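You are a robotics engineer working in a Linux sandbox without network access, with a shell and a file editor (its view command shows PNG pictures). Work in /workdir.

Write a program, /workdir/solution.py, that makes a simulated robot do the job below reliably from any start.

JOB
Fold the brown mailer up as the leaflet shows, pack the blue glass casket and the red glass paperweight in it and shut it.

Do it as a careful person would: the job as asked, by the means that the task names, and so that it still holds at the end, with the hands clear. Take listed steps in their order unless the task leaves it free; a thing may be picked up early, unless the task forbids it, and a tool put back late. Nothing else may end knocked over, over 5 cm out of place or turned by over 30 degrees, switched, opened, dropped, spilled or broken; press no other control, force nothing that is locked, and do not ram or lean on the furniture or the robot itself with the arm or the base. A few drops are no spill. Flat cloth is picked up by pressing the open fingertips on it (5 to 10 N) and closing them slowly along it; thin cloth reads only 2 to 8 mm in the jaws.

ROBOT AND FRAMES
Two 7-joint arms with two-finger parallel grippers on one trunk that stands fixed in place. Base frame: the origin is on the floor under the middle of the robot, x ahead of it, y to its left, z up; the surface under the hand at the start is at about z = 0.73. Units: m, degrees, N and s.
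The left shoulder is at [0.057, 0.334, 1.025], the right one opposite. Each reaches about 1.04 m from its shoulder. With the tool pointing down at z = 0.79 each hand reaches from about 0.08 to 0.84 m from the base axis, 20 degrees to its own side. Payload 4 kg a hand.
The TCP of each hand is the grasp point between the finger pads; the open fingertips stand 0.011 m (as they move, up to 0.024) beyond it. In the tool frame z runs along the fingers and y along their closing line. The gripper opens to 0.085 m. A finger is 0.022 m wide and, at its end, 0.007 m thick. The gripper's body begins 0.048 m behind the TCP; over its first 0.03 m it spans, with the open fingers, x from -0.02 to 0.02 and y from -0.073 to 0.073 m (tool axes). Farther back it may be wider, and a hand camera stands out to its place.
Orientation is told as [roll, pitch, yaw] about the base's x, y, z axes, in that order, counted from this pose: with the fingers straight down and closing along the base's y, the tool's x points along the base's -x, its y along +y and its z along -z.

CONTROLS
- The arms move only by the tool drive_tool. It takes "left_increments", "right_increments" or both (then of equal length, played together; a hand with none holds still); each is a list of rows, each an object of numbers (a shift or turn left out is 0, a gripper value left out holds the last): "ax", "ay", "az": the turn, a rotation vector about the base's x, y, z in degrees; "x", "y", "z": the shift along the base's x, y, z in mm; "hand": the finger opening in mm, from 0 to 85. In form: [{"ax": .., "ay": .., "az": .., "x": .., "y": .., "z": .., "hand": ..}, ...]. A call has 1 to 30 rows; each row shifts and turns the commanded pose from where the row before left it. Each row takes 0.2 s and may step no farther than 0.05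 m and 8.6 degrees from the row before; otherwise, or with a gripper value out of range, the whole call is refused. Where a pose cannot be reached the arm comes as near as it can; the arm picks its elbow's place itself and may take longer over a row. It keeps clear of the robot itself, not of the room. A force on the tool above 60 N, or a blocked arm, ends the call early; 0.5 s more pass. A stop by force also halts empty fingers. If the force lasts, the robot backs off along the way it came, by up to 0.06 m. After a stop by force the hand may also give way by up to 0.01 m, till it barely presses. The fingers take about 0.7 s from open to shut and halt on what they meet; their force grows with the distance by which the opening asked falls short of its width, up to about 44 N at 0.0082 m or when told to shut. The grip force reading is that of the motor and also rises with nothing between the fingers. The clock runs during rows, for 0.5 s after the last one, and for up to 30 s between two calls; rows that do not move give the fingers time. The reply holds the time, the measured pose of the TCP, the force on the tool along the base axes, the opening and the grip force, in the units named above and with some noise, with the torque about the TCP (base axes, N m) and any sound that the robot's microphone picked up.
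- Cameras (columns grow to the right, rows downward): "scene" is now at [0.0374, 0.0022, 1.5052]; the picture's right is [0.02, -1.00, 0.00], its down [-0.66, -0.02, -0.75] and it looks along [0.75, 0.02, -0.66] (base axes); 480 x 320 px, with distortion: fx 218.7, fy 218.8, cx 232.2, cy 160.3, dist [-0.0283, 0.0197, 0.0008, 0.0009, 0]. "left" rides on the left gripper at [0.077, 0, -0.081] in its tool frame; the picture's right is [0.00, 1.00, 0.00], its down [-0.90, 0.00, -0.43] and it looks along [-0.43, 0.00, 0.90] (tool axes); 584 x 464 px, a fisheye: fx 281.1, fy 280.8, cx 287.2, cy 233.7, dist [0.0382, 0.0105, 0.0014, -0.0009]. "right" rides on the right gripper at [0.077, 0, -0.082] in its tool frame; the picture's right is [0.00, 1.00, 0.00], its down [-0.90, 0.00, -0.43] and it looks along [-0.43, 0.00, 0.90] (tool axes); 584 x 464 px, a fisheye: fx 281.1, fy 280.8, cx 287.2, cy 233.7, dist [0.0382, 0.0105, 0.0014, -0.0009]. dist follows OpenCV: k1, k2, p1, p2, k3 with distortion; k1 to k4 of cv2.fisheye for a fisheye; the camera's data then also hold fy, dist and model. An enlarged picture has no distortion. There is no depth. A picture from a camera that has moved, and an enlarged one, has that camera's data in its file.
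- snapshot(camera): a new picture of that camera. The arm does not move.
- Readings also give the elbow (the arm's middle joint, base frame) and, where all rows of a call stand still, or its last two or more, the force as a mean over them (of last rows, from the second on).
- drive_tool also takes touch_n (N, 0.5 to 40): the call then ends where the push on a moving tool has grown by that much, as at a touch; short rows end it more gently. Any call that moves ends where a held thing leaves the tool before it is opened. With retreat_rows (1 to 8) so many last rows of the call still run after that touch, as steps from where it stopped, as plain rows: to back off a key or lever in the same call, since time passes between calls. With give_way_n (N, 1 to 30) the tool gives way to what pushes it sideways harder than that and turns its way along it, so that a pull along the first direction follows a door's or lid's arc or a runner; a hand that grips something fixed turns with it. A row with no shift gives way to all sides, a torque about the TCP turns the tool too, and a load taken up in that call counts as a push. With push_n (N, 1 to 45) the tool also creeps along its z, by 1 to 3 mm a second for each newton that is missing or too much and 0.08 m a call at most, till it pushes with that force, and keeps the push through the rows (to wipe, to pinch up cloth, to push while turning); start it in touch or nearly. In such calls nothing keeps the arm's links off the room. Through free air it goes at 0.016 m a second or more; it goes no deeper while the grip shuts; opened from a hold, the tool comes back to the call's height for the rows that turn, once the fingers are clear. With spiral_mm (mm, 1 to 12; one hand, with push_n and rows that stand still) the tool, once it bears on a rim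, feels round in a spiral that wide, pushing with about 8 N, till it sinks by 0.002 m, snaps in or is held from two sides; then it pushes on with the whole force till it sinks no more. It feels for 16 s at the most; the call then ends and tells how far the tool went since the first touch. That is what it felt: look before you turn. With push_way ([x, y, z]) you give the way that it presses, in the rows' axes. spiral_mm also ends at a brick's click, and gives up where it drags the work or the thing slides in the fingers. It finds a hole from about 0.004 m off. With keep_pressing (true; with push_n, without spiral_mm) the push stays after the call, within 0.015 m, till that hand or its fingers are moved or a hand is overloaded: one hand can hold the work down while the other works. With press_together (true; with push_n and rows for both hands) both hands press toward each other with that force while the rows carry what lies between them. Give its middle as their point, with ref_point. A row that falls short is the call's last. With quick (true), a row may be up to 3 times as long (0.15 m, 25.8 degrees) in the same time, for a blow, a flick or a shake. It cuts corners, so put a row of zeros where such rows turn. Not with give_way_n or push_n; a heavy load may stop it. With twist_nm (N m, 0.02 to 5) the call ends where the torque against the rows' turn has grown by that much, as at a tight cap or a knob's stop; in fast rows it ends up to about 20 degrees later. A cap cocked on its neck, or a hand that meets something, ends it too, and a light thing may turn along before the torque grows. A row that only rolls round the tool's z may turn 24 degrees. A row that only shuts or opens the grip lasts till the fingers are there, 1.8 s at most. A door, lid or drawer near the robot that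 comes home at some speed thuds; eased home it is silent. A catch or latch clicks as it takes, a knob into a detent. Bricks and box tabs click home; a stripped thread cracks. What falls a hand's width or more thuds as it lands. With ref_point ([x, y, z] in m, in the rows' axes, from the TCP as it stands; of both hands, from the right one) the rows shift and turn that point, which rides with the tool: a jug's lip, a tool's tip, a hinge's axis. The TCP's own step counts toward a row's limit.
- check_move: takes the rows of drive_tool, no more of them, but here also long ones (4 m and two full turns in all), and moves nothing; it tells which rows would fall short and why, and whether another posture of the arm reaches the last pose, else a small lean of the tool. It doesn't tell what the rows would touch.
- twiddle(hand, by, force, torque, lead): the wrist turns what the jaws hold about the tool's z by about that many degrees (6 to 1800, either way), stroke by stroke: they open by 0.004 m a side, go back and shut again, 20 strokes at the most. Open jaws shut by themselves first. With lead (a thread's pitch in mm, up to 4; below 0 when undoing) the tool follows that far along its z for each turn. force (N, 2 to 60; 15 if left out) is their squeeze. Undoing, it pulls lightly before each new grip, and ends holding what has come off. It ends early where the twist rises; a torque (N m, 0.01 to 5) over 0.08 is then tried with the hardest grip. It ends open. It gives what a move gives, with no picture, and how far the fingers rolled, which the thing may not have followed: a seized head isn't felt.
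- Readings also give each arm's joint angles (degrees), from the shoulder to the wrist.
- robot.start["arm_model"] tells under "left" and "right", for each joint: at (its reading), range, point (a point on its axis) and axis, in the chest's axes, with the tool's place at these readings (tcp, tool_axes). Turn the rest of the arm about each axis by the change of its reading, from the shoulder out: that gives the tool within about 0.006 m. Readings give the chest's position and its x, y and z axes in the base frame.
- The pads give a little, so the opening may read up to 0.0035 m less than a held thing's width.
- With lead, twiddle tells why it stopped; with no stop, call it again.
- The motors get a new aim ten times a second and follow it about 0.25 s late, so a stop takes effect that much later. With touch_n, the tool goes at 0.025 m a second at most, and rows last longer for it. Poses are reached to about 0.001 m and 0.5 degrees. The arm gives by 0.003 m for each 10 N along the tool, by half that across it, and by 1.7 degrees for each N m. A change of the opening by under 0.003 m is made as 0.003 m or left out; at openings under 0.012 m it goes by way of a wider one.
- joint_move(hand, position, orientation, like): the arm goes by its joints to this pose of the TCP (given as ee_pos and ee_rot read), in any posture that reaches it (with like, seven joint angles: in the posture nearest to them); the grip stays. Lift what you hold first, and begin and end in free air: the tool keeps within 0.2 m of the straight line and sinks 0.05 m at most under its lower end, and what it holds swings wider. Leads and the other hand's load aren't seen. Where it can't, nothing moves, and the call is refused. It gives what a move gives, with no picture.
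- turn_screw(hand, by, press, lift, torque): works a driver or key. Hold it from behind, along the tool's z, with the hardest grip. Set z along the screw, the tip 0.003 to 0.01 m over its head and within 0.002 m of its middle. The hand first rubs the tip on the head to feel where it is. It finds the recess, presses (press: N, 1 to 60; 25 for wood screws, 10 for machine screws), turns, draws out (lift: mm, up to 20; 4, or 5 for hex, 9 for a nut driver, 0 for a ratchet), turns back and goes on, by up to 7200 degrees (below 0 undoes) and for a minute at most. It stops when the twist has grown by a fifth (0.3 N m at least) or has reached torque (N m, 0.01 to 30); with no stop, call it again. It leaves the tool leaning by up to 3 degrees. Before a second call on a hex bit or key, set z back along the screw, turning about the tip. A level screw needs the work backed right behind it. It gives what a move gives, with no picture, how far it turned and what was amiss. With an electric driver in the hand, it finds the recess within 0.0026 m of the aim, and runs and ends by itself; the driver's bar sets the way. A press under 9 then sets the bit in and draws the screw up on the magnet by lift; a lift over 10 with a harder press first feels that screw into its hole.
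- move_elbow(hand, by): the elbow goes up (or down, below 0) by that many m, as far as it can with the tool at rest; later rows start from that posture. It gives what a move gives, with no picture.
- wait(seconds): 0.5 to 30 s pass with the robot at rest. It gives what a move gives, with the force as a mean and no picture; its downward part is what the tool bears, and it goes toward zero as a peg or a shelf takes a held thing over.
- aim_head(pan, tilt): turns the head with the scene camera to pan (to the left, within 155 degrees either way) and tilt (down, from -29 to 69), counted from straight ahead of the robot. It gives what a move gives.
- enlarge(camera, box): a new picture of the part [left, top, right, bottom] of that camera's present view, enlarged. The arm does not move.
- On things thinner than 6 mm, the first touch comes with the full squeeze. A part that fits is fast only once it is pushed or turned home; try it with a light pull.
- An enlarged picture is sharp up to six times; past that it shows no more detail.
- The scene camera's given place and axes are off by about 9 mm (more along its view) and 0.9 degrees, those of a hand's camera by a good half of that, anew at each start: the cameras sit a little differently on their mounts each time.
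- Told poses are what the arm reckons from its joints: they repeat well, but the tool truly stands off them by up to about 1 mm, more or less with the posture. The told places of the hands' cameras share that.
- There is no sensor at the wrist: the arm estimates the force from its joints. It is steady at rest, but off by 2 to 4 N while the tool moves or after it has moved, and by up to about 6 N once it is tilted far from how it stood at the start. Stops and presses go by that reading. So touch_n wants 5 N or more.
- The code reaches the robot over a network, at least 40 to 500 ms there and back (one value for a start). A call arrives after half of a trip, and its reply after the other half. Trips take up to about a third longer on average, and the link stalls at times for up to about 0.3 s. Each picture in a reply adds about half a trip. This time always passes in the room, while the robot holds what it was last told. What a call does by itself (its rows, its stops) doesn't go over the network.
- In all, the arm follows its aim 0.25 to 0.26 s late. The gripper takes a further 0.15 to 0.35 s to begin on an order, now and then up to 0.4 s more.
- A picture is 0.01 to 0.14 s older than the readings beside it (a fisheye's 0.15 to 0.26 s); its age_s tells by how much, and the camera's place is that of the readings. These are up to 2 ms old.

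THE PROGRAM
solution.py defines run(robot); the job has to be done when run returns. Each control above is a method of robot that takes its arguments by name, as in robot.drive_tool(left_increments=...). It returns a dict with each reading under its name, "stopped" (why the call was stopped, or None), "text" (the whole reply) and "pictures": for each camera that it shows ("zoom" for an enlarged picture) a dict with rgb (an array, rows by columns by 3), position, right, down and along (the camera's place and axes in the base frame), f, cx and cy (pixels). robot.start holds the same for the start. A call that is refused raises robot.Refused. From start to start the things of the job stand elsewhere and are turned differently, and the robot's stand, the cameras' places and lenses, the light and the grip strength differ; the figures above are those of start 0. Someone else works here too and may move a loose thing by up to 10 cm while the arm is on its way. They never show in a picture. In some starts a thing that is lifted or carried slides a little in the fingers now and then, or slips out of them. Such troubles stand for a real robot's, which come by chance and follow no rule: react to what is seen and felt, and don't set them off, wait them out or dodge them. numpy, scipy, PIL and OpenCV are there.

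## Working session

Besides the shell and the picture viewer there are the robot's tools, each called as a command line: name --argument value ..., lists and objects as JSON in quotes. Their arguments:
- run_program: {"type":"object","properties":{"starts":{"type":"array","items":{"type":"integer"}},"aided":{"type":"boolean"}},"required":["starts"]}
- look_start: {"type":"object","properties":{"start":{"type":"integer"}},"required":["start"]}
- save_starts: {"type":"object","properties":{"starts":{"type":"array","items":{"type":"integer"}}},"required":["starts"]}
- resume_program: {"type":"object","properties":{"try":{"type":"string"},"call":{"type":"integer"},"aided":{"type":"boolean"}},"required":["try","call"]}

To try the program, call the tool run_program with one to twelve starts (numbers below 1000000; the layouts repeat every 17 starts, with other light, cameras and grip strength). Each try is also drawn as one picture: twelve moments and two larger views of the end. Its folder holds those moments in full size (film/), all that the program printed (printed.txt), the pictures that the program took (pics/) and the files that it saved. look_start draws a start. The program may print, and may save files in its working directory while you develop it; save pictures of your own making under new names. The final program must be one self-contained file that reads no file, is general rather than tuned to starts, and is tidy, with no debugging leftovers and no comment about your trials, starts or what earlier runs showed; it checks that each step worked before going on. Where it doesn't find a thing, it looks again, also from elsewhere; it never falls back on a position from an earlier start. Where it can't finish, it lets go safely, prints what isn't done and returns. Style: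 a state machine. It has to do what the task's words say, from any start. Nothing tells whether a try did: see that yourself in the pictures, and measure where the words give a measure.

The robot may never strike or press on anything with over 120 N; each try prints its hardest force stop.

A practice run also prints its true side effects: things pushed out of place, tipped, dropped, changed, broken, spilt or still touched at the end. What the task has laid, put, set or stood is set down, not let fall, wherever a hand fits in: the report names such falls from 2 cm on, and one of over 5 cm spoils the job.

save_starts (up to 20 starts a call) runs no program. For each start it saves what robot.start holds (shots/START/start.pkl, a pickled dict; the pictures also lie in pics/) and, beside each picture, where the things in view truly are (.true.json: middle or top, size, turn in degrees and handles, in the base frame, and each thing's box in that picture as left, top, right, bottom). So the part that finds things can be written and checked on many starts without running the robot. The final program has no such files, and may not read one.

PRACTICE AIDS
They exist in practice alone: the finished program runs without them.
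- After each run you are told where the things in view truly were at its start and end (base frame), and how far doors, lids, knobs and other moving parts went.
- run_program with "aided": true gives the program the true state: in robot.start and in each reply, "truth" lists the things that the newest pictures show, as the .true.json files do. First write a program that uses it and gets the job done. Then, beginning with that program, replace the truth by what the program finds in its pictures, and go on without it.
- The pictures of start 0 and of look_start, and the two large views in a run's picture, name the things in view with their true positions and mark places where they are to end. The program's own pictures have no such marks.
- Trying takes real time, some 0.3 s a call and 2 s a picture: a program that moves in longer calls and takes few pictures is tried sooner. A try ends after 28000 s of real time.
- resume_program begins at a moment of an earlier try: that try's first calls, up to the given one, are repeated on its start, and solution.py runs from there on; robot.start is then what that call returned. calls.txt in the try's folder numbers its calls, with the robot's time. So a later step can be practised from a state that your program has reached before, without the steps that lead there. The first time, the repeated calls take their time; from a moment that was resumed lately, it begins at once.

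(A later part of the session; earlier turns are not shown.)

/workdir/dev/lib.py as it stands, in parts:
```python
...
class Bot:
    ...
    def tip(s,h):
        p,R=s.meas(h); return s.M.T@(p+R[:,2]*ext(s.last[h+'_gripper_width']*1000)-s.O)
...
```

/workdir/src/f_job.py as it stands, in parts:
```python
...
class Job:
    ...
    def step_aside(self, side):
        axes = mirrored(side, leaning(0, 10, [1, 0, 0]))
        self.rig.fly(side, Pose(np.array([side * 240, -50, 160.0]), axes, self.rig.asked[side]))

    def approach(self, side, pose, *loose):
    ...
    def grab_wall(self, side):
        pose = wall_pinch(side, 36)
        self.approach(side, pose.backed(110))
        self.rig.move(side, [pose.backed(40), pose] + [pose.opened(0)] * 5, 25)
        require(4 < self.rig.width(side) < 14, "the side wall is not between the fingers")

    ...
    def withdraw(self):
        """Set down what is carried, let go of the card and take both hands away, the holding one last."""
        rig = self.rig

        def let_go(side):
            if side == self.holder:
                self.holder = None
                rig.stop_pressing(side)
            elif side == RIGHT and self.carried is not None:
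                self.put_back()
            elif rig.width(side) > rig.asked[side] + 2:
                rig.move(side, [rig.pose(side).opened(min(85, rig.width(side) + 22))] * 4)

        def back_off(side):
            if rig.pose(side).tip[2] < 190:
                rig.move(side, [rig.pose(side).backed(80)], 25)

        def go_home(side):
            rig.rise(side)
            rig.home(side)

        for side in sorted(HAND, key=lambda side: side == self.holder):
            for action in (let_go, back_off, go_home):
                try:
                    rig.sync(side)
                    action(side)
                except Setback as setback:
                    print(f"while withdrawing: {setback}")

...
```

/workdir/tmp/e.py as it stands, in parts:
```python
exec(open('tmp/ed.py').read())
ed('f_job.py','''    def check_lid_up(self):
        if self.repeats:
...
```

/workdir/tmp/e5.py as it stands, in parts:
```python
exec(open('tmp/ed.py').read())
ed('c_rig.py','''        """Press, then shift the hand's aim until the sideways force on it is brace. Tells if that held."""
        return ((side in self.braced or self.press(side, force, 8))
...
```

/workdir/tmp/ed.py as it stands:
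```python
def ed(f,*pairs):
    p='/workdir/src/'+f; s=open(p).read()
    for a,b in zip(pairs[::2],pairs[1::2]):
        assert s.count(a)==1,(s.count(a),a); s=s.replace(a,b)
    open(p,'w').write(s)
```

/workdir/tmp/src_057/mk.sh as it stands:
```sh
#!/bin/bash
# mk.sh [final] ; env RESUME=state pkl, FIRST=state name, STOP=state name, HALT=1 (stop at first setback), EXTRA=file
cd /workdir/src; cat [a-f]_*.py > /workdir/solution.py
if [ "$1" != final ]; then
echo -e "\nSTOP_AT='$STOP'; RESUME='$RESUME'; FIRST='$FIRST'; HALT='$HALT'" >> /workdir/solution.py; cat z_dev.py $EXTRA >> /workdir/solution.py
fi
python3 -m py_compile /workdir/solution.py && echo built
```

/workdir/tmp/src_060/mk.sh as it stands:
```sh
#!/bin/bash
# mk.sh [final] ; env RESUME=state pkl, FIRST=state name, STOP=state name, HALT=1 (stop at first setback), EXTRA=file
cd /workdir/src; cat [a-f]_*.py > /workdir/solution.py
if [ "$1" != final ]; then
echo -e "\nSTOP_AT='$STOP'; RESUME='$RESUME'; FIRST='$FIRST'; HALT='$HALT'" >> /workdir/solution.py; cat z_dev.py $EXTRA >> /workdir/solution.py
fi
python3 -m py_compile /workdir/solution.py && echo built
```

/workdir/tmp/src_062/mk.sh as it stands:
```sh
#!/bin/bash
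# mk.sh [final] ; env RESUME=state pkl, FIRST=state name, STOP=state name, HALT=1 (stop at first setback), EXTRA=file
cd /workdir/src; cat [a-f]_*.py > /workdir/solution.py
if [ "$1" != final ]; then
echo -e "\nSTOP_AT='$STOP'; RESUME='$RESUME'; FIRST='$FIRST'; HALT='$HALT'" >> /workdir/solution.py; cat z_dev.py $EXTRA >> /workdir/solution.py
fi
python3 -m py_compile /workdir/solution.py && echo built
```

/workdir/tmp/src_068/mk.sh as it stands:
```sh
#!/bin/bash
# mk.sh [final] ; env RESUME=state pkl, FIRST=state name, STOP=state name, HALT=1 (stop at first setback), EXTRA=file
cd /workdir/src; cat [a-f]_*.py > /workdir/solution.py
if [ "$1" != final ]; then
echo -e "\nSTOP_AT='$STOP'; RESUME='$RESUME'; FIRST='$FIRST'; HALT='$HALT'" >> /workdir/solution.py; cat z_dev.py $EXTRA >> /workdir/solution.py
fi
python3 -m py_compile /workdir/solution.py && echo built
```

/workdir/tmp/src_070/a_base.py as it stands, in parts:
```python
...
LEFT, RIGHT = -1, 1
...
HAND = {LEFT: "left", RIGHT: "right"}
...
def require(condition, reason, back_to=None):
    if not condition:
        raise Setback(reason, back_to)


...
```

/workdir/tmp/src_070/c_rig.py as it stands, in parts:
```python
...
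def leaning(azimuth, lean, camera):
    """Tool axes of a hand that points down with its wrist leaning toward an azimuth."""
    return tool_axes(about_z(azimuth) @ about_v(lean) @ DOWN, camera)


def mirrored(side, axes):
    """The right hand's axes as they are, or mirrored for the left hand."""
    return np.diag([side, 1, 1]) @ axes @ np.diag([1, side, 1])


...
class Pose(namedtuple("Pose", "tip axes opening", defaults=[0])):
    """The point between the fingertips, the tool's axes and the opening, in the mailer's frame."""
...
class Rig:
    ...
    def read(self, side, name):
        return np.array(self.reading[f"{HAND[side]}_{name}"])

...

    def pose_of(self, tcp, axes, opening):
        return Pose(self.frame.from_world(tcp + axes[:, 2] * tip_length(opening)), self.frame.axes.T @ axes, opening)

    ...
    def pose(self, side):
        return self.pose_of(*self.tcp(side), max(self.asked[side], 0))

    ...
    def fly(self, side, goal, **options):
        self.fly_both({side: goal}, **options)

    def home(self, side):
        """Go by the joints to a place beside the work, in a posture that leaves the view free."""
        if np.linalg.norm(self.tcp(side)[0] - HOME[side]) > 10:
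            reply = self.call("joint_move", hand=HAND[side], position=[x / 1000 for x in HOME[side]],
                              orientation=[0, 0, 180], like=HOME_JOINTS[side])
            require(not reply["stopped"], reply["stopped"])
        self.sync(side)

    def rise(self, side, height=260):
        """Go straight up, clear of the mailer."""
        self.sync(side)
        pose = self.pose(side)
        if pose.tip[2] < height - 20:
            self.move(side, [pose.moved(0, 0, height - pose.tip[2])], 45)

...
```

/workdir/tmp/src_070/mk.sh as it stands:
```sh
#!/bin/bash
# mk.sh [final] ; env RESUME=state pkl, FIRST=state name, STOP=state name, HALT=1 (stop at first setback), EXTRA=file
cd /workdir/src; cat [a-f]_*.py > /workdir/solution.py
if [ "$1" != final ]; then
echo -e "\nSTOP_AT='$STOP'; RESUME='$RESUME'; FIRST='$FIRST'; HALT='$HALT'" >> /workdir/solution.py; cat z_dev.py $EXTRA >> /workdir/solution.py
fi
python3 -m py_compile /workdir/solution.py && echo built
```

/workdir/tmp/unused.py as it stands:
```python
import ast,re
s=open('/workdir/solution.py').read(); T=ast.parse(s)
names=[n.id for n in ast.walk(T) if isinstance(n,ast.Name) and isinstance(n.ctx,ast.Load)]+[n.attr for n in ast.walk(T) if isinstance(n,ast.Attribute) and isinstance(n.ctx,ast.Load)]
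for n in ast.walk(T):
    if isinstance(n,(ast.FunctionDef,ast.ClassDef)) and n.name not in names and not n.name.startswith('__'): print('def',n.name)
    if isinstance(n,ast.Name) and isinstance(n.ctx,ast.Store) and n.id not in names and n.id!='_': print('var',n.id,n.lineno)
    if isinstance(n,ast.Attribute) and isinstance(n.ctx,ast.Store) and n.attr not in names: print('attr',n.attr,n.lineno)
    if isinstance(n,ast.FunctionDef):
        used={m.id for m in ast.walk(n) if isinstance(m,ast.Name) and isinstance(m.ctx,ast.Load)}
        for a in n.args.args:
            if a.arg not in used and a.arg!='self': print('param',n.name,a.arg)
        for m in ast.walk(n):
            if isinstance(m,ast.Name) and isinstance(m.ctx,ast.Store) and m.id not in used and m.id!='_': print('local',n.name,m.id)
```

```bash
cd /workdir && cat src/d_eyes.py; cat tmp/sv.py
```

```text
# ---------------------------------------------------------------- looking

# berth: where along the box the thing is to lie; limit: how far to the right it may reach there
Thing = namedtuple("Thing", "name width length height berth limit")
CASKET = Thing("blue glass casket", 54, 86, 24, -38, 6)
PAPERWEIGHT = Thing("red glass paperweight", 53, 60, 21, 35, 78)
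BOARD_HEIGHT = 10.0


def coloured(view, thing):
    """Where a picture shows the thing's glass."""
    if thing is CASKET:
        return view.lit & (view.blue - view.red > .35) & (view.blue > .05)
    return view.lit & (view.red > .85) & (view.blue > 0)


def spot_thing(view, thing):
    """Roughly where the thing's colour lies on the green table, or None."""
    plan = TableMap(view, 4, BOARD_HEIGHT + thing.height)
    mask = np.uint8(plan.of(coloured(view, thing) & view.top) > .3)
    count, labels, stats, _ = cv2.connectedComponentsWithStats(cv2.dilate(mask, np.ones((7, 7))))
    if count < 2:
        return None
    cells = (labels == 1 + stats[1:, cv2.CC_STAT_AREA].argmax()) & (mask > 0)
    return np.array([plan.x[cells].mean(), plan.y[cells].mean()]) if cells.sum() > 12 else None


def fit_thing(view, thing, near):
    """Find the thing's white rim and its glass in the level plane through a point, around that point.

    Gives the match's score, the middle of the thing's top and the heading across its width.
    """
    plan, size = TableMap(view, 1, near[2] - TABLE_Z, near[:2] - 120, (241, 241)), 56
    white = plan.of(view.light.min(2))
    glass = cv2.morphologyEx(plan.of(coloured(view, thing)), cv2.MORPH_CLOSE,
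                             cv2.getStructuringElement(cv2.MORPH_ELLIPSE, (35, 35)))
    x, y = np.mgrid[-size:size + 1, -size:size + 1]
    results = []
    for yaw in range(0, 180, 2):
        c, s = cos_sin(yaw)
        across, along = abs(x * c + y * s), abs(y * c - x * s)
        depth = np.minimum(thing.width / 2 - across, thing.length / 2 - along)
        inset = depth if thing is CASKET else np.minimum(depth, thing.width / 2 - across / 2 - along * .866)
        rim, inside, outside, core, ring = (np.float32(band / band.sum()) for band in (
            np.clip(1.9 - abs(depth - 2.6), 0, 1), abs(depth - 7) < 1.5, abs(depth + 1.5) < 1.5,
            inset > 5.5, abs(inset) < 3))
        contrast = cv2.matchTemplate(white, rim - (inside + outside) / 2, cv2.TM_CCORR)
        shape = cv2.matchTemplate(glass, core - ring, cv2.TM_CCORR)
        _, score, _, (column, row) = cv2.minMaxLoc(contrast * np.maximum(shape, 0) ** 2)
        results.append((score, plan.x[row + size, column + size], plan.y[row + size, column + size], yaw))
    score, x, y, yaw = max(results)
    return score, np.array([x, y, near[2]]), yaw


def meeting(eyes, points):
    """Where two sight lines come nearest to each other, and how far apart they pass there."""
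    ways = np.subtract(points, eyes)
    lengths = np.linalg.lstsq(np.c_[ways[0], -ways[1]], eyes[1] - eyes[0], rcond=None)[0]
    ends = eyes + ways * lengths[:, None]
    return ends.mean(0), np.linalg.norm(ends[0] - ends[1])


class Eyes:
    """The three cameras, and what they have shown of the mailer's place and folds."""

    def __init__(self, rig):
        self.rig = rig
        self.mounts = {camera: np.zeros(6) for camera in ("scene", *HAND.values())}
        self.casts, self.angles = {}, {}
        self.wide, self.calibrated_at = None, np.zeros(3)

    def snapshot(self, camera):
        return View(camera, self.rig.call("snapshot", camera=camera)["pictures"][camera], self.mounts, self.casts)

    def overview(self):
        self.wide = self.snapshot("scene")
        return self.wide

    def close_up(self, points=None):
        """An enlarged scene picture of some points, or of the mailer."""
        pixels = self.wide.project(rim_at(self.rig.frame, self.angles) if points is None else points)
        rows, columns = self.wide.card.shape
        half = np.array([1.5, 1]) * min(rows / 2 - 1, (np.ptp(pixels, axis=0) / [3, 2]).max() + 14)
        middle = np.clip((pixels.min(0) + pixels.max(0)) / 2, half, [columns, rows] - half)
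        reply = self.rig.call("enlarge", camera="scene", box=[int(x) for x in np.r_[middle - half, middle + half]])
        return View("scene", reply["pictures"]["zoom"], self.mounts, self.casts)

    def hand_view(self, side):
        self.rig.wait(.5)
        return self.snapshot(HAND[side])

    def view_from_above(self, side, point, spin=0, height=250, least=8):
        """Bring a hand's camera over a point in the base frame, turned by spin from facing away from the robot."""
        fingers = reaching(side, point, height + TIP_TO_WRIST, least)
        axes = tool_axes(fingers, about_z(spin) @ unit((point - SHOULDER[side]) * [1, 1, 0]))
        tcp = point - fingers * height - axes[:, 0] * 60
        self.rig.fly(side, self.rig.pose_of(tcp, axes, self.rig.asked[side]))
        return self.hand_view(side)

    def look_round(self):
        """Pictures of the table from the head, turned several ways, and then from either hand."""
        for pan, tilt in ((8, 52), (30, 52), (-15, 52), (8, 44)):
            self.rig.call("aim_head", pan=pan, tilt=tilt)
            self.casts = {}
            yield self.overview()
        for side in HAND:
            view = self.view_from_above(side, np.array([520, -side * 150, TABLE_Z]), height=330)
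            self.rig.home(side)
            yield view

    def find_mailer(self):
        frame = next(filter(None, map(find_blank, self.look_round())), None)
        require(frame, "the flat mailer is not in view")
        self.rig.frame, self.angles = frame, {}

    def calibrate(self):
        """Use the flat blank's outline, seen from several sides, to correct the cameras' mounts."""
        rig, views, self.calibrated_at = self.rig, [], np.zeros(3)
        middle = rig.frame.to_world([0, 50, 0])
        for side in HAND:
            for x, y, spin, height in ((-20, -120, -75, 240), (50, 0, 0, 170), (-20, 120, 75, 240))[::side]:
                views.append(self.view_from_above(side, middle + [x, y, 0], spin, height))
            rig.home(side)
        views.append(self.overview())
        rig.frame = fit_mailer(views, find_blank(views[0]) or rig.frame, {}, calibrate=True).frame
        views.append(self.close_up())
        rig.frame = fit_mailer(views, rig.frame, {}, calibrate=True).frame
        matches = [view.edges(rig.frame, {}, 2) for view in views]
        if any(len(points) < 40 or wrong > .2 * len(points) for points, _, _, wrong in matches):
            self.mounts.update({camera: np.zeros(6) for camera in self.mounts})
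            raise Setback("the pictures of the mailer do not agree")
        self.calibrated_at = rig.frame.place

    def search(self, views):
        """Find the mailer again by its silhouette when it is no longer where it was."""
        def score(place):
            return sum(view.overlap(Frame(*place), self.angles) for view in views)

        def climb(place):
            for step in (24, 12, 6, 3):
                for _ in range(8):
                    nearby = [place] + [place + way * [step, step, step / 3] for way in np.r_[np.eye(3), -np.eye(3)]]
                    place = max(nearby, key=score)
                    if place is nearby[0]:
                        break
            return place

        grid = self.rig.frame.place + np.mgrid[-120:121:40, -120:121:40, 0:1].reshape(3, -1).T
        return Frame(*max((climb(max(grid + [0, 0, turn], key=score)) for turn in (0, -28, 28)), key=score))

    def settle(self, views, free=()):
        """Update the mailer's place, the named folds and the lean of a free-standing back wall from pictures."""
        if self.angles.get("back", 0) > 30 and self.angles.get("outerR", 0) < 88 and "back" not in free:
            free = (*free, "back")
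        fit = fit_mailer(views, self.rig.frame, self.angles, free)
        if fit.points < 40 or fit.share < .8:
            views = views + [self.overview()]
            again = fit_mailer(views, self.search(views), self.angles, free)
            fit = max(fit, again, key=lambda fit: fit.share * min(fit.points, 40))
        require(fit.points >= 20 and fit.share > .5, "the mailer is not where it is looked for")
        self.rig.frame, self.angles = fit.frame, fit.angles

    def views(self, *sides):
        return [self.hand_view(side) for side in sides] + [self.close_up()]

    def track(self, *sides):
        self.settle(self.views(*sides))

    def measure(self, views, spans):
        """Find folds anew, each within a span of angles, and give all folds."""
        def best(name, low, high):
            def score(angle):
                frame, angles = self.rig.frame, {**self.angles, name: angle}
                match = sum(view.overlap(frame, angles) + 1200 * view.contrast(frame, angles, name) for view in views)
                return match - 2 * abs(angle - expected.get(name, 0))

            return max(range(low, high + 1, 4), key=score)

        expected = dict(self.angles)
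        for _ in range(3):
            before = self.rig.frame.place
            for name in list(spans) * min(2, len(spans)):
                self.angles[name] = best(name, *spans[name])
            self.settle(views, tuple(spans))
            if np.linalg.norm(self.rig.frame.place - before) < 10:
                break
        return self.angles

    def find_thing(self, thing):
        """Roughly where the thing's top is, from the head or, failing that, from the right hand."""
        spot = spot_thing(self.overview(), thing)
        if spot is None:
            self.rig.rise(RIGHT)
            self.rig.home(RIGHT)
            spot = spot_thing(self.overview(), thing)
        for point in ((560, -160, TABLE_Z), self.rig.frame.to_world([60, -60, 0]), (680, -300, TABLE_Z)):
            if spot is None:
                spot = spot_thing(self.view_from_above(RIGHT, np.array(point), height=300), thing)
        require(spot is not None, f"the {thing.name} is not in view")
        return np.r_[spot, TABLE_Z + BOARD_HEIGHT + thing.height]

    def locate_thing(self, thing):
        """The middle of the thing's top and its heading, where the sight lines of two close views meet."""
        top = self.find_thing(thing)
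        self.rig.rise(RIGHT, 150)
        views = []
        for spin in (-25, 25):
            views.append(self.view_from_above(RIGHT, top + about_z(spin) @ [0, spin, 0], spin, 120))
            score, top, _ = fit_thing(views[-1], thing, top)
            require(score > .08, f"the {thing.name} is not where it was seen")
        for _ in range(2):
            fits = [fit_thing(view, thing, top) for view in views]
            top, gap = meeting([view.eye() for view in views], [fit[1] for fit in fits])
        require(gap < 4 and -10 < top[2] - TABLE_Z - thing.height < 40, f"the {thing.name} has moved")
        return top, fits[-1][2]


class Layout:
    """The free part of the table around the flat blank, from the scene camera."""

    def __init__(self, view, frame):
        self.plan = plan = TableMap(view, 5)
        blank = cv2.dilate(np.uint8(plan.of(view.silhouette(frame, {})) > 0), np.ones((5, 5))) > 0
        bare = cv2.morphologyEx(np.uint8(plan.of(view.table) > .5), cv2.MORPH_OPEN, np.ones((5, 5))) > 0
        columns = bare.any(0) & (abs(plan.y[0] - frame.place[1]) < 400)
        self.edge = np.percentile(plan.x[bare.argmax(0)[columns], 0], 35)
        taken = np.uint8(~bare & ~blank & (plan.x > self.edge + 25))
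        taken &= cv2.dilate(cv2.erode(taken, np.ones((7, 7))), np.ones((19, 19)))
        outside, inside = (cv2.distanceTransform(mask, cv2.DIST_L2, 5) for mask in (1 - taken, taken))
        self.room = (outside - inside) * plan.cell
        self.goal = self.best_place()

    def crowding(self, place, outline, margin):
        """By how much the outline, laid at a place, comes nearer than margin to other things."""
        cells = (Frame(*place).to_world(outline)[:, :2] - self.plan.corner) / self.plan.cell
        rows, columns = np.clip(cells.round().astype(int), 0, np.array(self.room.shape) - 1).T
        return np.maximum(0, margin - self.room[rows, columns]).max()

    def unfitness(self, place):
        """Zero where the blank can be folded: square to the robot, within reach and with room for the hands."""
        x, y, yaw = place
        sides = np.array([(u * side, v, 0) for u in (245, 262) for v in range(-30, 31, 10) for side in HAND])
        reach = 2 * max(0, 450 + .2 * (y - 200) - x, 195 - y) + max(0, x - 510, x + .8 * (y - 200) - 525)
        return (3 * self.crowding(place, np.r_[RIM, sides], 12) + 3 * max(0, self.edge + 45 - x) + reach
                + 5 * max(0, abs(wrap(yaw + 87)) - 3))

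    def best_place(self):
        def cost(place):
            nearby = [place + shift for shift in ((10, 10, 0), (-10, -10, 0), (10, -10, 0), (-10, 10, 0))]
            return sum(map(self.unfitness, nearby)) + .1 * np.linalg.norm(place[:2] - [480, 200])

        return min(np.mgrid[400:601:10, 150:351:10, -87:-86].reshape(3, -1).T, key=cost)

    def suits(self, place, slack):
        return distance(place, self.goal) < slack / 2 or self.unfitness(place) < self.unfitness(self.goal) + slack

    def packing_place(self):
        """A place for the folded box, toward the middle of the robot as far as there is room."""
        x = max(475, self.edge + 65)
        place = np.array([x, 130, np.interp(x, [480, 530], [-83, -87])])
        while self.crowding(place, PANELS["base"].rim, 110) > 0 and place[1] < self.goal[1]:
            place[1] += 10
        return place

    def way(self, start):
        """Places from start to the goal, turning about the blank's middle and swerving round other things."""
        middle, goal, left = np.array([0, 60, 0]), self.goal, distance(start, self.goal)
        if left < 25:  # aim beyond the goal by the play of the fingertips in the notches
            goal = goal + (goal - start) * 11 / max(left, 11)
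        a, b = (Frame(*place).to_world(middle)[:2] for place in (start, goal))
        turn = wrap(goal[2] - start[2])

        def path(swerve):
            places = []
            for t in np.linspace(0, 1, 21):
                yaw = start[2] + turn * t
                centre = a + (b - a) * t + swerve * min(1, 5 * t, 5 - 5 * t)
                places.append(np.r_[centre - (about_z(yaw) @ middle)[:2], yaw])
            return places

        def cost(swerve):
            return .1 * np.linalg.norm(swerve) + sum(
                self.crowding(place, RIM[::2], 25) + max(0, self.edge + 110 - Frame(*place).to_world(middle)[0])
                for place in path(swerve))

        return path(min(np.mgrid[-60:61:20, -60:121:20].reshape(2, -1).T, key=cost))

# show views: run n [n...]  -> tmp/m.png with model overlay
import pickle,sys,glob
for f in('a_base','b_view','c_rig','d_eyes'): exec(open('/workdir/src/%s.py'%f).read())
np.set_printoptions(precision=1,suppress=True,linewidth=200)
def load(run,n):
    d=sorted(glob.glob('/workdir/runs/%s*'%run),key=len)[0]; S=pickle.load(open('%s/v%03d.pkl'%(d,n),'rb'))
    S['V']=[]
    for c,p in S['views']:
        p={**p,'rgb':cv2.imdecode(p['rgb'],1)}; v=View(c,p,S['mounts'],S.setdefault('casts',dict(left=(-.2,-.23),right=(-.16,-.27),scene=(-.17,-.23)) if "start5" in d else dict(left=(-.12,-.24),right=(-.12,-.23),scene=(-.16,-.22)))); v.raw=p; S['V'].append(v)
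    return S
def draw(v,frame=None,angles=None,W=584,H=464):
    im=np.ascontiguousarray(v.raw['rgb'][...,::-1])
    if frame is not None:
        for p in v.project(rim_at(frame,angles)): 
            if 0<=p[0]<im.shape[1] and 0<=p[1]<im.shape[0]: im[int(p[1]+.5)%im.shape[0],int(p[0]+.5)%im.shape[1]]=(255,255,0)
    k=min(W/im.shape[1],H/im.shape[0]); im=cv2.resize(im,None,fx=k,fy=k,interpolation=cv2.INTER_AREA if k<1 else cv2.INTER_LINEAR); o=np.zeros((H,W,3),np.uint8); o[:im.shape[0],:im.shape[1]]=im[:H,:W]; return o
def sheet(ims,cols=3):
    cols=min(cols,len(ims)); ims=ims+[ims[0]*0]*(-len(ims)%cols); cv2.imwrite('/workdir/tmp/m.png',np.vstack([np.hstack(ims[i:i+cols]) for i in range(0,len(ims),cols)]))
if __name__=='__main__':
    ims=[]
    for a in sys.argv[2:]:
        n,_,k=a.rstrip('o').partition('.'); S=load(sys.argv[1],int(n))
        for v in (S['V'] if not k else [S['V'][int(k)]]): ims.append(draw(v,Frame(*S['place']) if a.endswith('o') else None,S['angles']))
    sheet(ims,2 if len(ims)==4 else 3)
```

```bash
cd /workdir && cat src/b_view.py
```

```text
# ---------------------------------------------------------------- pictures

def largest_hull(mask):
    """The convex hull of a mask's large parts."""
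    mask = cv2.morphologyEx(mask.astype(np.uint8), cv2.MORPH_OPEN, np.ones((5, 5)))
    count, labels, stats, _ = cv2.connectedComponentsWithStats(mask)
    if count > 1:
        areas = stats[1:, cv2.CC_STAT_AREA]
        large = np.isin(labels, 1 + np.flatnonzero(areas > .1 * areas.max()))
        mask = cv2.fillConvexPoly(np.zeros_like(mask), cv2.convexHull(cv2.findNonZero(large.astype(np.uint8))), 1)
    return mask > 0


class View:
    """A picture with its camera, and where it shows card, bare table and the floor beyond the table's edge."""

    def __init__(self, camera, picture, mounts, casts):
        self.camera, self.mounts = camera, mounts
        self.position = np.array(picture["position"]) * 1000
        self.axes = np.array([picture["right"], picture["down"], picture["along"]])
        self.focus = np.array([picture["f"], picture.get("fy", picture["f"])])
        self.centre = np.array([picture["cx"], picture["cy"]])
        self.model, self.dist = picture.get("model"), picture.get("dist")
        self.rgb = cv2.GaussianBlur(picture["rgb"].astype(np.float32), (0, 0), .8)
        self.light = np.log(self.rgb + 4)
        red, blue = self.light[..., 0] - self.light[..., 1], self.light[..., 2] - self.light[..., 1]
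        self.lit = self.rgb.max(2) > 28
        if camera not in casts:
            casts[camera] = self.table_colour(red, blue)
        self.red, self.blue = red - casts[camera][0], blue - casts[camera][1]
        self.table = self.lit & (abs(self.red) < .15) & (abs(self.blue) < .11)
        self.top = largest_hull(self.table)
        shade = self.light[..., 1] - np.median(self.light[..., 1][self.table]) if self.top.any() else 0
        beyond = ~self.top & (camera != "scene")  # the head looks under the table, where much is as brown as card
        self.card = (self.lit & (self.red > .22) & (self.red < .9) & (self.blue < -.03)
                     & (self.top | beyond & (shade > -.1)))
        self.ground = self.table | beyond & (self.blue > .03) & (shade > -1)
        self.vote = self.card.astype(np.float32) - self.ground

    def table_colour(self, red, blue):
        """The table's colour as this camera shows it: the greenest that is common in front of the robot."""
        plan = TableMap(self, 8, corner=(400, -300), size=(600, 1000))
        colours = np.dstack([plan.of(red), plan.of(blue)])[plan.of(self.rgb[..., 1]) > 40]
        require(len(colours) > 100, "the table is not in view")
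        near = colours.max(1) <= np.percentile(colours.max(1), 12)
        for _ in range(4):
            colour = np.median(colours[near], axis=0)
            near = abs(colours - colour).max(1) < .1
        return colour

    def eye(self):
        """Where the camera stands, allowing for how it sits on its mount."""
        mount = self.mounts[self.camera]
        return self.position - mount[:3] @ turned(mount[3:]) @ self.axes

    def project(self, points):
        """Pixels of points in the base frame."""
        mount = self.mounts[self.camera]
        d = (points - self.position) @ (turned(mount[3:]) @ self.axes).T + mount[:3]
        radius = np.hypot(d[..., 0], d[..., 1]) + 1e-9
        if self.model == "fisheye":
            angle = np.minimum(np.arctan2(radius, d[..., 2]), 1.5)
            xy = d[..., :2] * (angle * np.polyval([*self.dist[::-1], 1], angle ** 2) / radius)[..., None]
        else:
            xy = d[..., :2] / np.maximum(d[..., 2:], radius[..., None] / 2)
            if self.dist is not None:
                k1, k2, p1, p2, k3 = self.dist
                x, y, r2 = xy[..., 0], xy[..., 1], (xy ** 2).sum(-1)
                skew = np.stack([2 * p1 * x * y + p2 * (r2 + 2 * x * x), p1 * (r2 + 2 * y * y) + 2 * p2 * x * y], -1)
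                xy = xy * np.polyval([k3, k2, k1, 1], r2)[..., None] + skew
        return xy * self.focus + self.centre

    @staticmethod
    def sample(image, pixels):
        pixels = pixels.astype(np.float32)
        return cv2.remap(image.astype(np.float32), pixels[..., 0], pixels[..., 1], cv2.INTER_LINEAR)

    def silhouette(self, frame, angles):
        mask = np.zeros(self.card.shape, np.uint8)
        for face in (-1, 1):
            pixels = self.project(rim_at(frame, angles, UP * face * CARD_THICKNESS / 2))
            for i in range(len(PANELS)):
                cv2.fillPoly(mask, [np.round(pixels[RIM_PANEL == i] * 16).astype(np.int32)], 1, shift=4)
        return mask

    def overlap(self, frame, angles):
        """Card less bare ground inside the mailer's silhouette, in square mm at the mailer's distance."""
        scale = np.linalg.norm(frame.origin - self.position) / self.focus[0]
        return float(self.vote[self.silhouette(frame, angles) > 0].sum()) * scale ** 2

    def rim_pixels(self, frame, angles):
        """For each rim point: its pixel, the outward normal there and half the rim's width in pixels."""
        pixels = self.project(rim_at(frame, angles))
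        along, outward, across = (self.project(rim_at(frame, angles, way)) - pixels
                                  for way in (RIM_ALONG, RIM_OUTWARD, UP * CARD_THICKNESS / 2))
        normals = unit(along[:, ::-1] * [1, -1])
        normals *= np.where((normals * outward).sum(1) < 0, -1, 1)[:, None]
        return pixels, normals, abs((normals * across).sum(1))

    def contrast(self, frame, angles, name):
        """The mean step in brightness across a panel's rim, which also shows a panel in front of other card."""
        pixels, normals, _ = (x[RIM_PANEL == list(PANELS).index(name)] for x in self.rim_pixels(frame, angles))
        light = self.sample(self.light[..., 1], pixels[:, None] + normals[:, None] * np.arange(-3, 4)[:, None])
        return np.minimum(np.ptp(light, axis=1), .4).mean()

    def edges(self, frame, angles, reach):
        """Match the silhouette to card-against-ground edges within reach pixels.

        Gives the matched rim points, their normals, where along these they were seen, and how many other
        points of the silhouette the picture contradicts.
        """
        pixels, normals, half = self.rim_pixels(frame, angles)
        pixels = pixels + normals * half[:, None]
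        mask = self.silhouette(frame, angles)
        free = self.sample(mask, pixels[:, None] + normals[:, None] * np.array([2.5, 5])[:, None]).max(1) < .2
        steps = np.arange(-reach - 3, reach + 3.1, .5)
        line = pixels[:, None] + normals[:, None] * steps[:, None]
        brown = np.minimum(self.red - .2, 1.5 * (.01 - self.blue))
        brown, card, ground, table = (self.sample(image, line) for image in (brown, self.card, self.ground, self.table))
        crossing = (brown[:, 6:-7] > 0) & (brown[:, 7:-6] <= 0) & (card[:, 2:-11] > .5) & (ground[:, 12:-1] > .5)
        best = np.where(crossing, abs(steps[6:-7]), np.inf).argmin(1)
        found = free & crossing.any(1)
        i = np.flatnonzero(found)
        before, after = brown[i, best[i] + 6], brown[i, best[i] + 7]
        offset = steps[best[i] + 6] + .5 * before / (before - after) - half[i]
        middle = len(steps) // 2
        lacking = (table[:, middle - 5] > .5) & (table[:, middle] > .5)
        beyond = self.sample(self.table, pixels[:, None] + normals[:, None] * np.arange(6, 41, 4)[:, None])
        wrong = free & ~found & (lacking | (card[:, middle + 6] > .5) & (beyond.max(1) > .9))
        return i, normals[i], (pixels[i] * normals[i]).sum(1) + offset, int(wrong.sum())


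Fit = namedtuple("Fit", "frame angles points share")


def fit_mailer(views, frame, angles, free=(), calibrate=False):
    """Fit the mailer's place, the named folds and, if asked, the cameras' mounts to the pictures' edges.

    Gives the frame, the folds, the number of edge points that agree and their share of all that tell.
    """
    cameras = sorted({view.camera for view in views}) if calibrate else []
    mounts = views[0].mounts
    prior = np.r_[frame.place, [angles.get(name, 0) for name in free], np.zeros(6 * len(cameras))]
    spread = np.r_[20, 20, 5, [4] * len(free), [6, 6, 6, .6, .6, .6] * len(cameras)]

    def unpack(x):
        mounts.update(zip(cameras, x[3 + len(free):].reshape(-1, 6).copy()))
        return Frame(*x[:3]), {**angles, **dict(zip(free, x[3:]))}

    def misfit(x):
        rim = rim_at(*unpack(x))
        errors = [(view.project(rim[i]) * normals).sum(1) - seen for view, (i, normals, seen, _) in zip(views, matches)]
        return np.concatenate(errors + [(x - prior) / spread])

    x = np.r_[prior[:3 + len(free)], np.ravel([mounts[camera] for camera in cameras])]
    for reach in (18, 12, 8, 5, 3) if calibrate else (9, 5, 3):
        matches = [view.edges(*unpack(x), reach) for view in views]
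        x = least_squares(misfit, x, loss="cauchy", f_scale=reach / 4, x_scale=spread, max_nfev=8).x
    errors = misfit(x)[:-len(x)]
    agree = int((abs(errors) < 2).sum())
    return Fit(*unpack(x), agree, agree / (len(errors) + sum(match[3] for match in matches) + 1))


class TableMap:
    """A picture laid out on a level plane, as a grid over the base frame's x and y."""

    def __init__(self, view, cell, height=0.0, corner=(150, -650), size=(1000, 1450)):
        self.view, self.cell, self.corner = view, cell, np.array(corner, float)
        self.x, self.y = np.mgrid[0:size[0]:cell, 0:size[1]:cell] + self.corner[:, None, None]
        self.pixels = view.project(np.dstack([self.x, self.y, np.full(self.x.shape, TABLE_Z + height)]))

    def of(self, image):
        return self.view.sample(image, self.pixels)


def find_blank(view):
    """The frame at which the flat blank, with bare table around it, best matches the picture."""
    plan, half = TableMap(view, 8), 42
    vote = cv2.copyMakeBorder(plan.of(view.vote), *[half] * 4, cv2.BORDER_CONSTANT)
    results = []
    for yaw in range(-180, 180, 4):
        mask = np.zeros((2 * half + 1,) * 2, np.uint8)
        for panel in PANELS.values():
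            cells = (panel.corners @ about_z(yaw).T)[:, 1::-1] / plan.cell + half
            cv2.fillPoly(mask, [np.round(cells * 16).astype(np.int32)], 1, shift=4)
        ring = cv2.dilate(mask, np.ones((7, 7), np.uint8)) - mask
        pattern = (mask / mask.sum() - ring / ring.sum()).astype(np.float32)
        _, score, _, (column, row) = cv2.minMaxLoc(cv2.matchTemplate(vote, pattern, cv2.TM_CCORR))
        results.append((score, plan.x[row, column], plan.y[row, column], yaw))
    score, *place = max(results)
    return Frame(*place) if score > 1 else None
```

```bash
cd /workdir && python3 tmp/sv.py 072_start42 75o 79o && grep -n "check_shut\|measure_lid\|check_lid_up" runs/072_start42/log.txt | cut -c1-200
```

```text
542:  check_shut:1798 1626 r[229 -40 129] F[0 1 -1] w0 e2 q-22/-52/50/48 
543:  check_shut:1798 1630 l[1 -45 216] F[1 0 -1] w76 e1 q9/-3/60/-117 
544:  check_shut:1798 1634 l[-20 -69 215] F[1 1 -2] w76 e1 q-4/9/48/-41 
545:  check_shut:1798 1640 l[-299 -70 216] F[0 0 -1] w76 e1 q16/-5/45/21 iR=86
546:SEE 75 check_shut:1798 at [480.4 170.  -82.2] moved [-2.4 -0.   0.2] err [-1.6 -1.  -0.2] n=286 q=0.83 li=76/91 tu=73/88
547:FAIL shut the lid check_shut Setback('the lid did not stay shut')
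555:  check_lid_up:1766 1656 r[231 -40 131] F[1 1 -2] w0 e2 q-17/-55/54/50 
556:  check_lid_up:1766 1662 l[-20 -70 216] F[-1 1 0] w76 e1 q-37/18/50/-51 
557:  check_lid_up:1766 1664 ELBOW l[-20 -70 216] F[0 1 0] w76 e1 q-37/18/50/-51 
558:  check_lid_up:1766 1669 l[-301 -70 215] F[1 1 -2] w76 e1 q-17/-2/45/19 
559:SEE 76 check_lid_up:1766 at [480.4 170.1 -82.3] moved [ 0.   0.1 -0.1] err [-1.6 -0.9 -0.3] n=316 q=0.86 li=94/91 tu=83/88
577:  check_shut:1798 1735 r[230 -40 130] F[-1 2 0] w0 e1 q-37/-41/42/39 
578:  check_shut:1798 1737 ELBOW r[230 -40 130] F[0 1 -2] w0 e1 q-4/-63/60/56 
579:  check_shut:1798 1741 l[1 -45 215] F[-1 0 -2] w76 e0 q-17/6/61/-128 
580:  check_shut:1798 1745 l[-20 -69 215] F[-1 2 -1] w76 e1 q-35/17/49/-50 
581:  check_shut:1798 1746 ELBOW l[-20 -69 215] F[-1 2 -1] w76 e1 q-35/17/49/-50 
582:  check_shut:1798 1752 l[-299 -70 216] F[0 1 -1] w76 e1 q-14/-2/45/19 
583:SEE 79 check_shut:1798 at [480.8 170.6 -82.2] moved [ 1.5 -0.1  0.4] err [-1.2 -1.4 -0.2] n=300 q=0.87 li=94/91 tu=83/88
```

View /workdir/tmp/m.png

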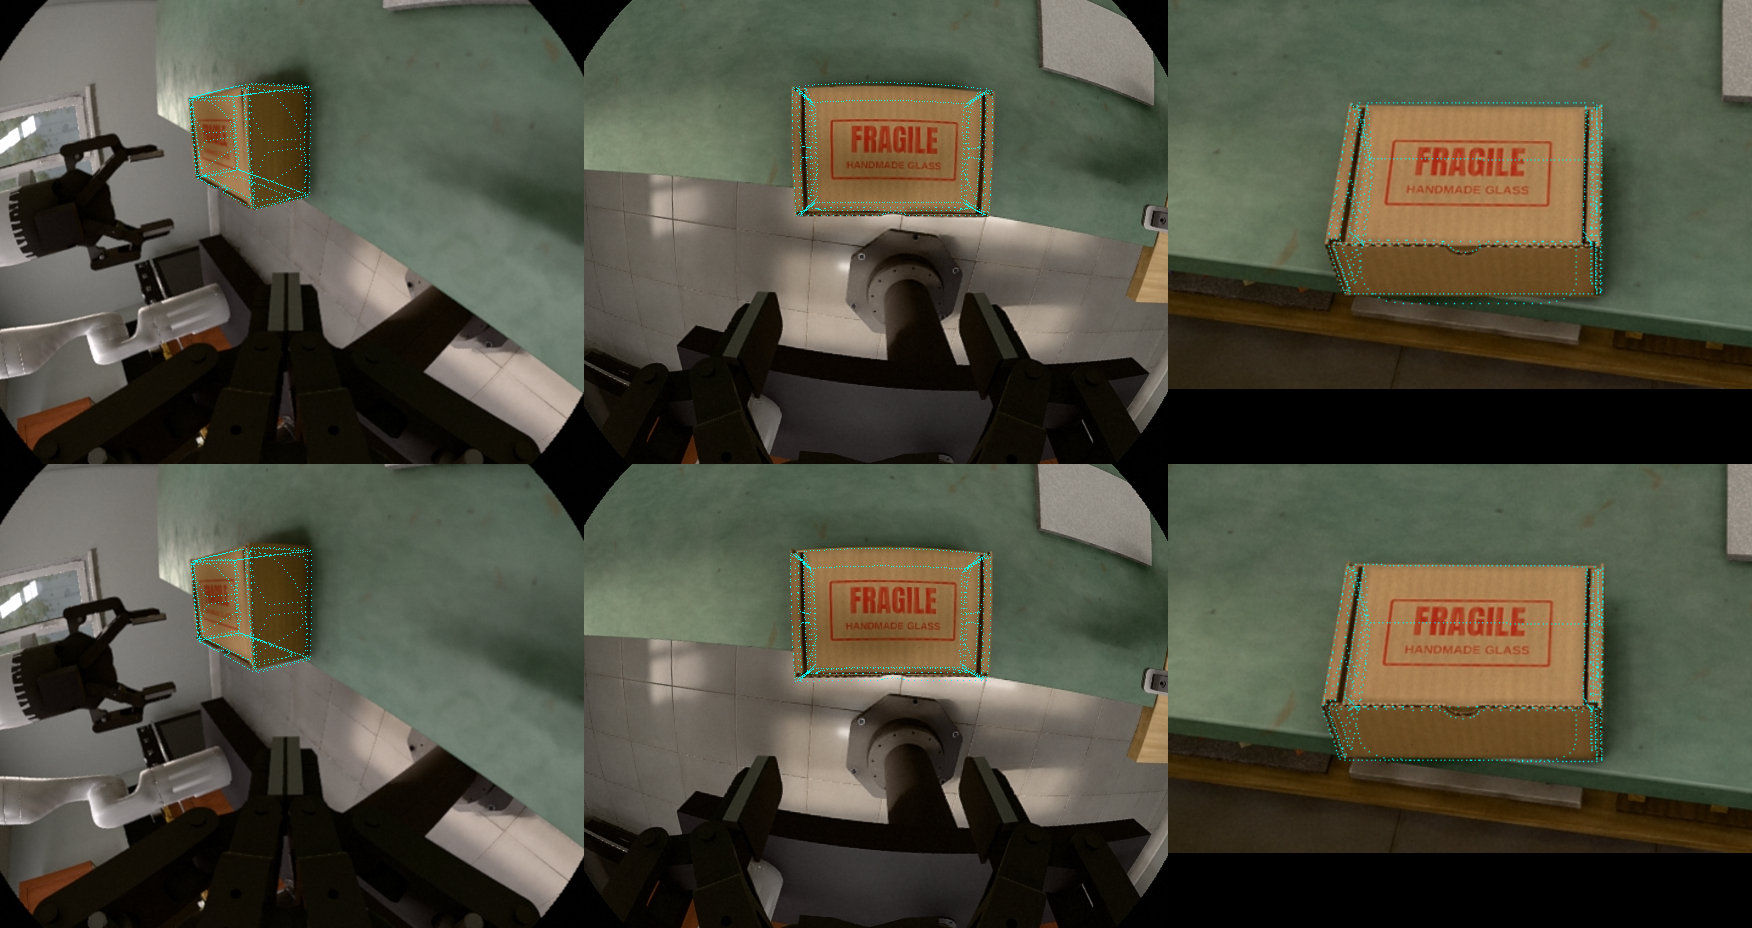

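```bash
cd /workdir && cp -r src tmp/src_072 && python3 - <<'E'
exec(open('tmp/ed.py').read())
ed('f_job.py','''        axes = mirrored(side, leaning(0, 10, [1, 0, 0]))
        self.rig.fly(side, Pose(np.array([side * 240, -50, 160.0]), axes, self.rig.asked[side]))
''','''        rig, axes = self.rig, mirrored(side, leaning(0, 10, [1, 0, 0]))
        rig.fly(side, Pose(np.array([side * 240, -50, 160.0]), axes, rig.asked[side]))
        if rig.wrist_flipped(side):
            rig.home(side)
''','''        def go_home(side):
            rig.rise(side)
            rig.home(side)

''','','''(let_go, back_off, go_home)''','''(let_go, back_off, rig.rise, rig.home)''')
ed('c_rig.py','''    def pose_of(self, tcp, axes, opening):''','''    def wrist_flipped(self, side):
        """Whether the wrist has passed through straight, into a posture in which its joints soon run out."""
        return self.read(side, "joint angles")[5] < 0

    def pose_of(self, tcp, axes, opening):''')
E
grep -n "wrist_flipped\|rig.rise, rig.home" src/*.py; grep -h "step_aside\|release_wall\|unhold" runs/072_start*/log.txt | grep -o "^ *[a-z_]*:[0-9]*.*q[-0-9]*/[-0-9]*/-[0-9]*/" | cut -c1-120 | head; cat src/a_base.py | head -70
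```

```text
src/c_rig.py:142:    def wrist_flipped(self, side):
src/f_job.py:39:        if rig.wrist_flipped(side):
src/f_job.py:108:            for action in (let_go, back_off, rig.rise, rig.home):
  release_wall:1202 1107 l[-135 -56 133] F[1 1 0] w36 e1 q72/137/-19/
  release_wall:1203 1111 l[-240 -50 161] F[0 0 -2] w36 e1 q44/152/-55/
  release_wall:1203 1112 ELBOW l[-240 -49 161] F[0 -1 -3] w36 e1 q31/157/-53/
  release_wall:1202 1174 l[-134 -55 132] F[0 1 1] w36 e1 q58/156/-15/
  release_wall:1203 1177 l[-240 -50 161] F[1 0 1] w36 e1 q31/157/-53/
  release_wall:1203 1178 ELBOW l[-240 -50 161] F[1 1 1] w36 e1 q31/157/-53/
"""Fold a flat mailer into a box, pack two glass things in it and shut it.

Lengths are in mm and angles in degrees. The mailer's frame has its origin on the table under the middle
of the base panel, u toward the right side wall, v toward the lid and z up.
"""
import re
from collections import Counter, namedtuple

import cv2
import numpy as np
from scipy.optimize import least_squares
from scipy.spatial.transform import Rotation

TABLE_Z = 730.0
UP, DOWN = np.array([0, 0, 1.0]), np.array([0, 0, -1.0])
LEFT, RIGHT = -1, 1
FRONT, BACK = -1, 1
HAND = {LEFT: "left", RIGHT: "right"}
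SUFFIX = {LEFT: "L", RIGHT: "R"}


class Setback(Exception):
    """A step did not go as it should. It may name an earlier state to go back to."""

    def __init__(self, reason, back_to=None):
        super().__init__(reason)
        self.back_to = back_to


def require(condition, reason, back_to=None):
    if not condition:
        raise Setback(reason, back_to)


# ---------------------------------------------------------------- geometry

def cos_sin(angle):
    return np.cos(np.radians(angle)), np.sin(np.radians(angle))


def wrap(angle):
    return (angle + 180) % 360 - 180


def unit(vector):
    vector = np.asarray(vector, float)
    return vector / (np.linalg.norm(vector, axis=-1, keepdims=True) + 1e-12)


def turned(vector):
    """Rotation matrix of a rotation vector given in degrees."""
    return cv2.Rodrigues(np.radians(np.asarray(vector, float)))[0]


def about_u(angle):
    return turned([angle, 0, 0])


def about_v(angle):
    return turned([0, angle, 0])


def about_z(angle):
    return turned([0, 0, angle])


def spaced(outline, gap):
    """Points along a closed outline, at most gap apart, and the direction of the outline at each."""
    points, ways = [], []
    for a, b in zip(outline, np.roll(outline, -1, 0)):
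```

```bash
cd /workdir && python3 - <<'E'
exec(open('tmp/ed.py').read())
ed('f_job.py','''        for side in sorted(HAND, key=lambda side: side == self.holder):
            for action in (let_go, back_off, rig.rise, rig.home):''','''        def go_home(side):
            require(rig.pose(side).tip[2] > 150, "the hand is not clear of the mailer")
            rig.home(side)

        for side in sorted(HAND, key=lambda side: side == self.holder):
            for action in (let_go, back_off, rig.rise, go_home):''')
E
ls runs/072_start26/state_5*; RESUME=/workdir/runs/072_start26/state_560.pkl src/mk.sh
```

```text
runs/072_start26/state_510.pkl
runs/072_start26/state_540.pkl
runs/072_start26/state_560.pkl
runs/072_start26/state_592.pkl
built
```

resume_program --try "072_start26" --call 560 --aided true

```text
start 26: the program ran to its end; ended at 1274 s after 94 calls; force stops 0; side effects: none; picture: runs/073_start26/film.png
truly, at the start (base frame, m): brown mailer middle [0.509, 0.243, 0.731], turned -107.0 degrees; blue glass casket middle [0.517, -0.1, 0.752], turned 105.0 degrees; brown mailer inside top [0.512, 0.242, 0.733], turned -107.0 degrees; red glass paperweight middle [0.621, -0.083, 0.75], turned 3.0 degrees; order board middle [0.561, -0.092, 0.735], turned 99.0 degrees; brown mailer front wall middle [0.422, 0.269, 0.731], turned to 0.0 degrees (shut 90.0, open 0.0); brown mailer left front ear middle [0.455, 0.374, 0.731], turned to -0.0 degrees (shut 90.0, open 0.0); brown mailer left outer wall middle [0.544, 0.36, 0.731], turned to -0.0 degrees (shut 90.0, open 0.0); brown mailer right inner wall middle [0.453, 0.054, 0.731], turned to 0.0 degrees (shut 90.0, open 0.0); brown mailer right front ear middle [0.392, 0.163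, 0.731], turned to -0.0 degrees (shut 90.0, open 0.0); brown mailer back wall middle [0.596, 0.217, 0.731], turned to -0.0 degrees (shut 90.0, open 0.0); brown mailer right outer wall middle [0.474, 0.125, 0.731], turned to -0.0 degrees (shut 90.0, open 0.0); brown mailer left wall top middle [0.554, 0.396, 0.731], turned to 0.0 degrees (shut 90.0, open 0.0); brown mailer left back ear middle [0.625, 0.323, 0.731], turned to 0.0 degrees (shut 90.0, open 0.0); brown mailer right wall top middle [0.463, 0.09, 0.731], turned to 0.0 degrees (shut 90.0, open 0.0); brown mailer right back ear middle [0.563, 0.112, 0.731], turned to 0.0 degrees (shut 90.0, open 0.0)
truly, at the end (base frame, m): brown mailer middle [0.475, 0.159, 0.731], turned -81.0 degrees; brown mailer inside top [0.479, 0.159, 0.733], turned -81.0 degrees; brown mailer left wall top middle [0.462, 0.243, 0.799], turned to 91.2 degrees (shut 90.0, open 0.0); blue glass wheel middle [0.601, -0.566, 0.748], turned 90.0 degrees; brown mailer left outer wall middle [0.462, 0.246, 0.766], turned to 89.6 degrees (shut 90.0, open 0.0); brown mailer left front ear middle [0.431, 0.238, 0.764], turned to 89.5 degrees (shut 90.0, open 0.0); brown mailer left lid wing middle [0.465, 0.235, 0.772], turned to 89.1 degrees (shut 90.0, open 0.0); brown mailer left inner wall middle [0.463, 0.239, 0.766], turned to 88.2 degrees (shut 90.0, open 0.0); kaleidoscope barrel middle [0.599, -0.701, 0.795], turned -82.0 degrees; brown mailer lid middle [0.475, 0.159, 0.797], turned to 91.3 degrees (shut 90.0, open 0.0); order board middle [0.561, -0.092, 0.735], turned 99.0 degrees
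truly, parts that move: brown mailer front wall turns from 90 (shut) to 0 (open) degrees: 0 at the start, 0 to 149.8 on the way, 89.2 at the end; brown mailer left front ear turns from 90 (shut) to 0 (open) degrees: -0 at the start, -32.3 to 147.7 on the way, 89.5 at the end; brown mailer left outer wall turns from 90 (shut) to 0 (open) degrees: -0 at the start, -0 to 90.4 on the way, 89.6 at the end; brown mailer right inner wall turns from 90 (shut) to 0 (open) degrees: 0 at the start, 0 to 110.4 on the way, 89.3 at the end; brown mailer right front ear turns from 90 (shut) to 0 (open) degrees: -0 at the start, -32.3 to 147.7 on the way, 89.5 at the end; brown mailer back wall turns from 90 (shut) to 0 (open) degrees: -0 at the start, -0 to 151.1 on the way, 91.1 at the end; brown mailer right outer wall turns from 90 (shut) to 0 (open) degrees: -0 at the start, -0.6 to 91.5 on the way, 89.6 at the end; brown mailer left wall top turns from 90 (shut) to 0 (open) degrees: 0 at the start, -0.1 to 98.4 on the way, 91.2 at the end
The mailer is folded, packed and shut.
```

```bash
cd /workdir && grep -c FAIL runs/073_start26/log.txt; grep "release_wall\|STATE\|FAIL\|SEE" runs/073_start26/log.txt | cut -c1-170; src/mk.sh final; python3 tmp/unused.py; awk 'length>120' solution.py; wc -l solution.py; cp solution.py tmp/final_074.py
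```

```text
0
STATE fold the right wing call 560 try 1
SEE 1 grab_wall:1202 at [474.8 158.1 -81.6] moved [-0.  -0.1  0.7] err [ 0.8 -0.9  0.4] n=230 q=0.84 
SEE 2 fold_wing:1722 at [475.8 157.1 -81.5] moved [ 1.  -1.   0.1] err [ 0.8 -0.9 -0.5] n=480 q=0.85 
  release_wall:1208 1110 l[-136 -55 133] F[-2 1 -2] w36 e1 q-21/42/18/116 
  release_wall:1209 1117 l[-225 -49 156] F[1 -1 0] w36 e17 q-3/-11/44/0 
  release_wall:1209 1120 l[-239 -48 160] F[0 2 -1] w36 e2 q11/-16/50/-66 
SEE 3 check_wing_in:1735 at [475.1 157.8 -81.2] moved [-0.7  0.7  0.3] err [ 0.1 -0.2 -0.2] n=417 q=0.92 wR=87/87
STATE fold the left wing call 586 try 1
SEE 4 grab_wall:1202 at [475.3 157.3 -81.6] moved [ 0.2 -0.5 -0.4] err [ 0.3 -0.7 -0.6] n=303 q=0.95 
SEE 5 fold_wing:1722 at [475.4 158.6 -81.6] moved [0.1 1.4 0. ] err [0.4 0.6 0.4] n=264 q=1.00 
  release_wall:1208 1168 r[135 -55 132] F[1 2 0] w36 e1 q-10/33/35/110 
  release_wall:1209 1175 r[226 -50 156] F[-1 -1 0] w36 e16 q22/-23/51/-15 
  release_wall:1209 1177 r[241 -50 160] F[1 1 1] w36 e1 q40/-34/60/-78 
  release_wall:1209 1179 ELBOW r[241 -49 160] F[1 0 1] w36 e1 q12/-19/54/-92 
SEE 6 check_wing_in:1735 at [475.2 157.8 -81.2] moved [-0.2 -0.8  0.4] err [ 0.2 -0.2 -0.2] n=394 q=0.93 wL=88/87
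STATE stand the lid up call 614 try 1
STATE shut the lid call 614 try 1
SEE 7 hold:1144 at [475.9 157.8 -81.3] moved [ 0.7 -0.  -0.1] err [ 0.9 -0.2 -0.3] n=241 q=0.90 
SEE 8 lead_tuck_in:1778 at [476.4 158.1 -80.7] moved [0.5 0.3 0.6] err [1.4 0.1 0.3] n=323 q=0.97 
SEE 9 check_shut:1804 at [475.1 158.1 -81.2] moved [-1.3 -0.  -0.5] err [ 0.1 -0.9 -0.2] n=706 q=0.86 li=94/91 tu=82/88
built
def run
1865 solution.py
```

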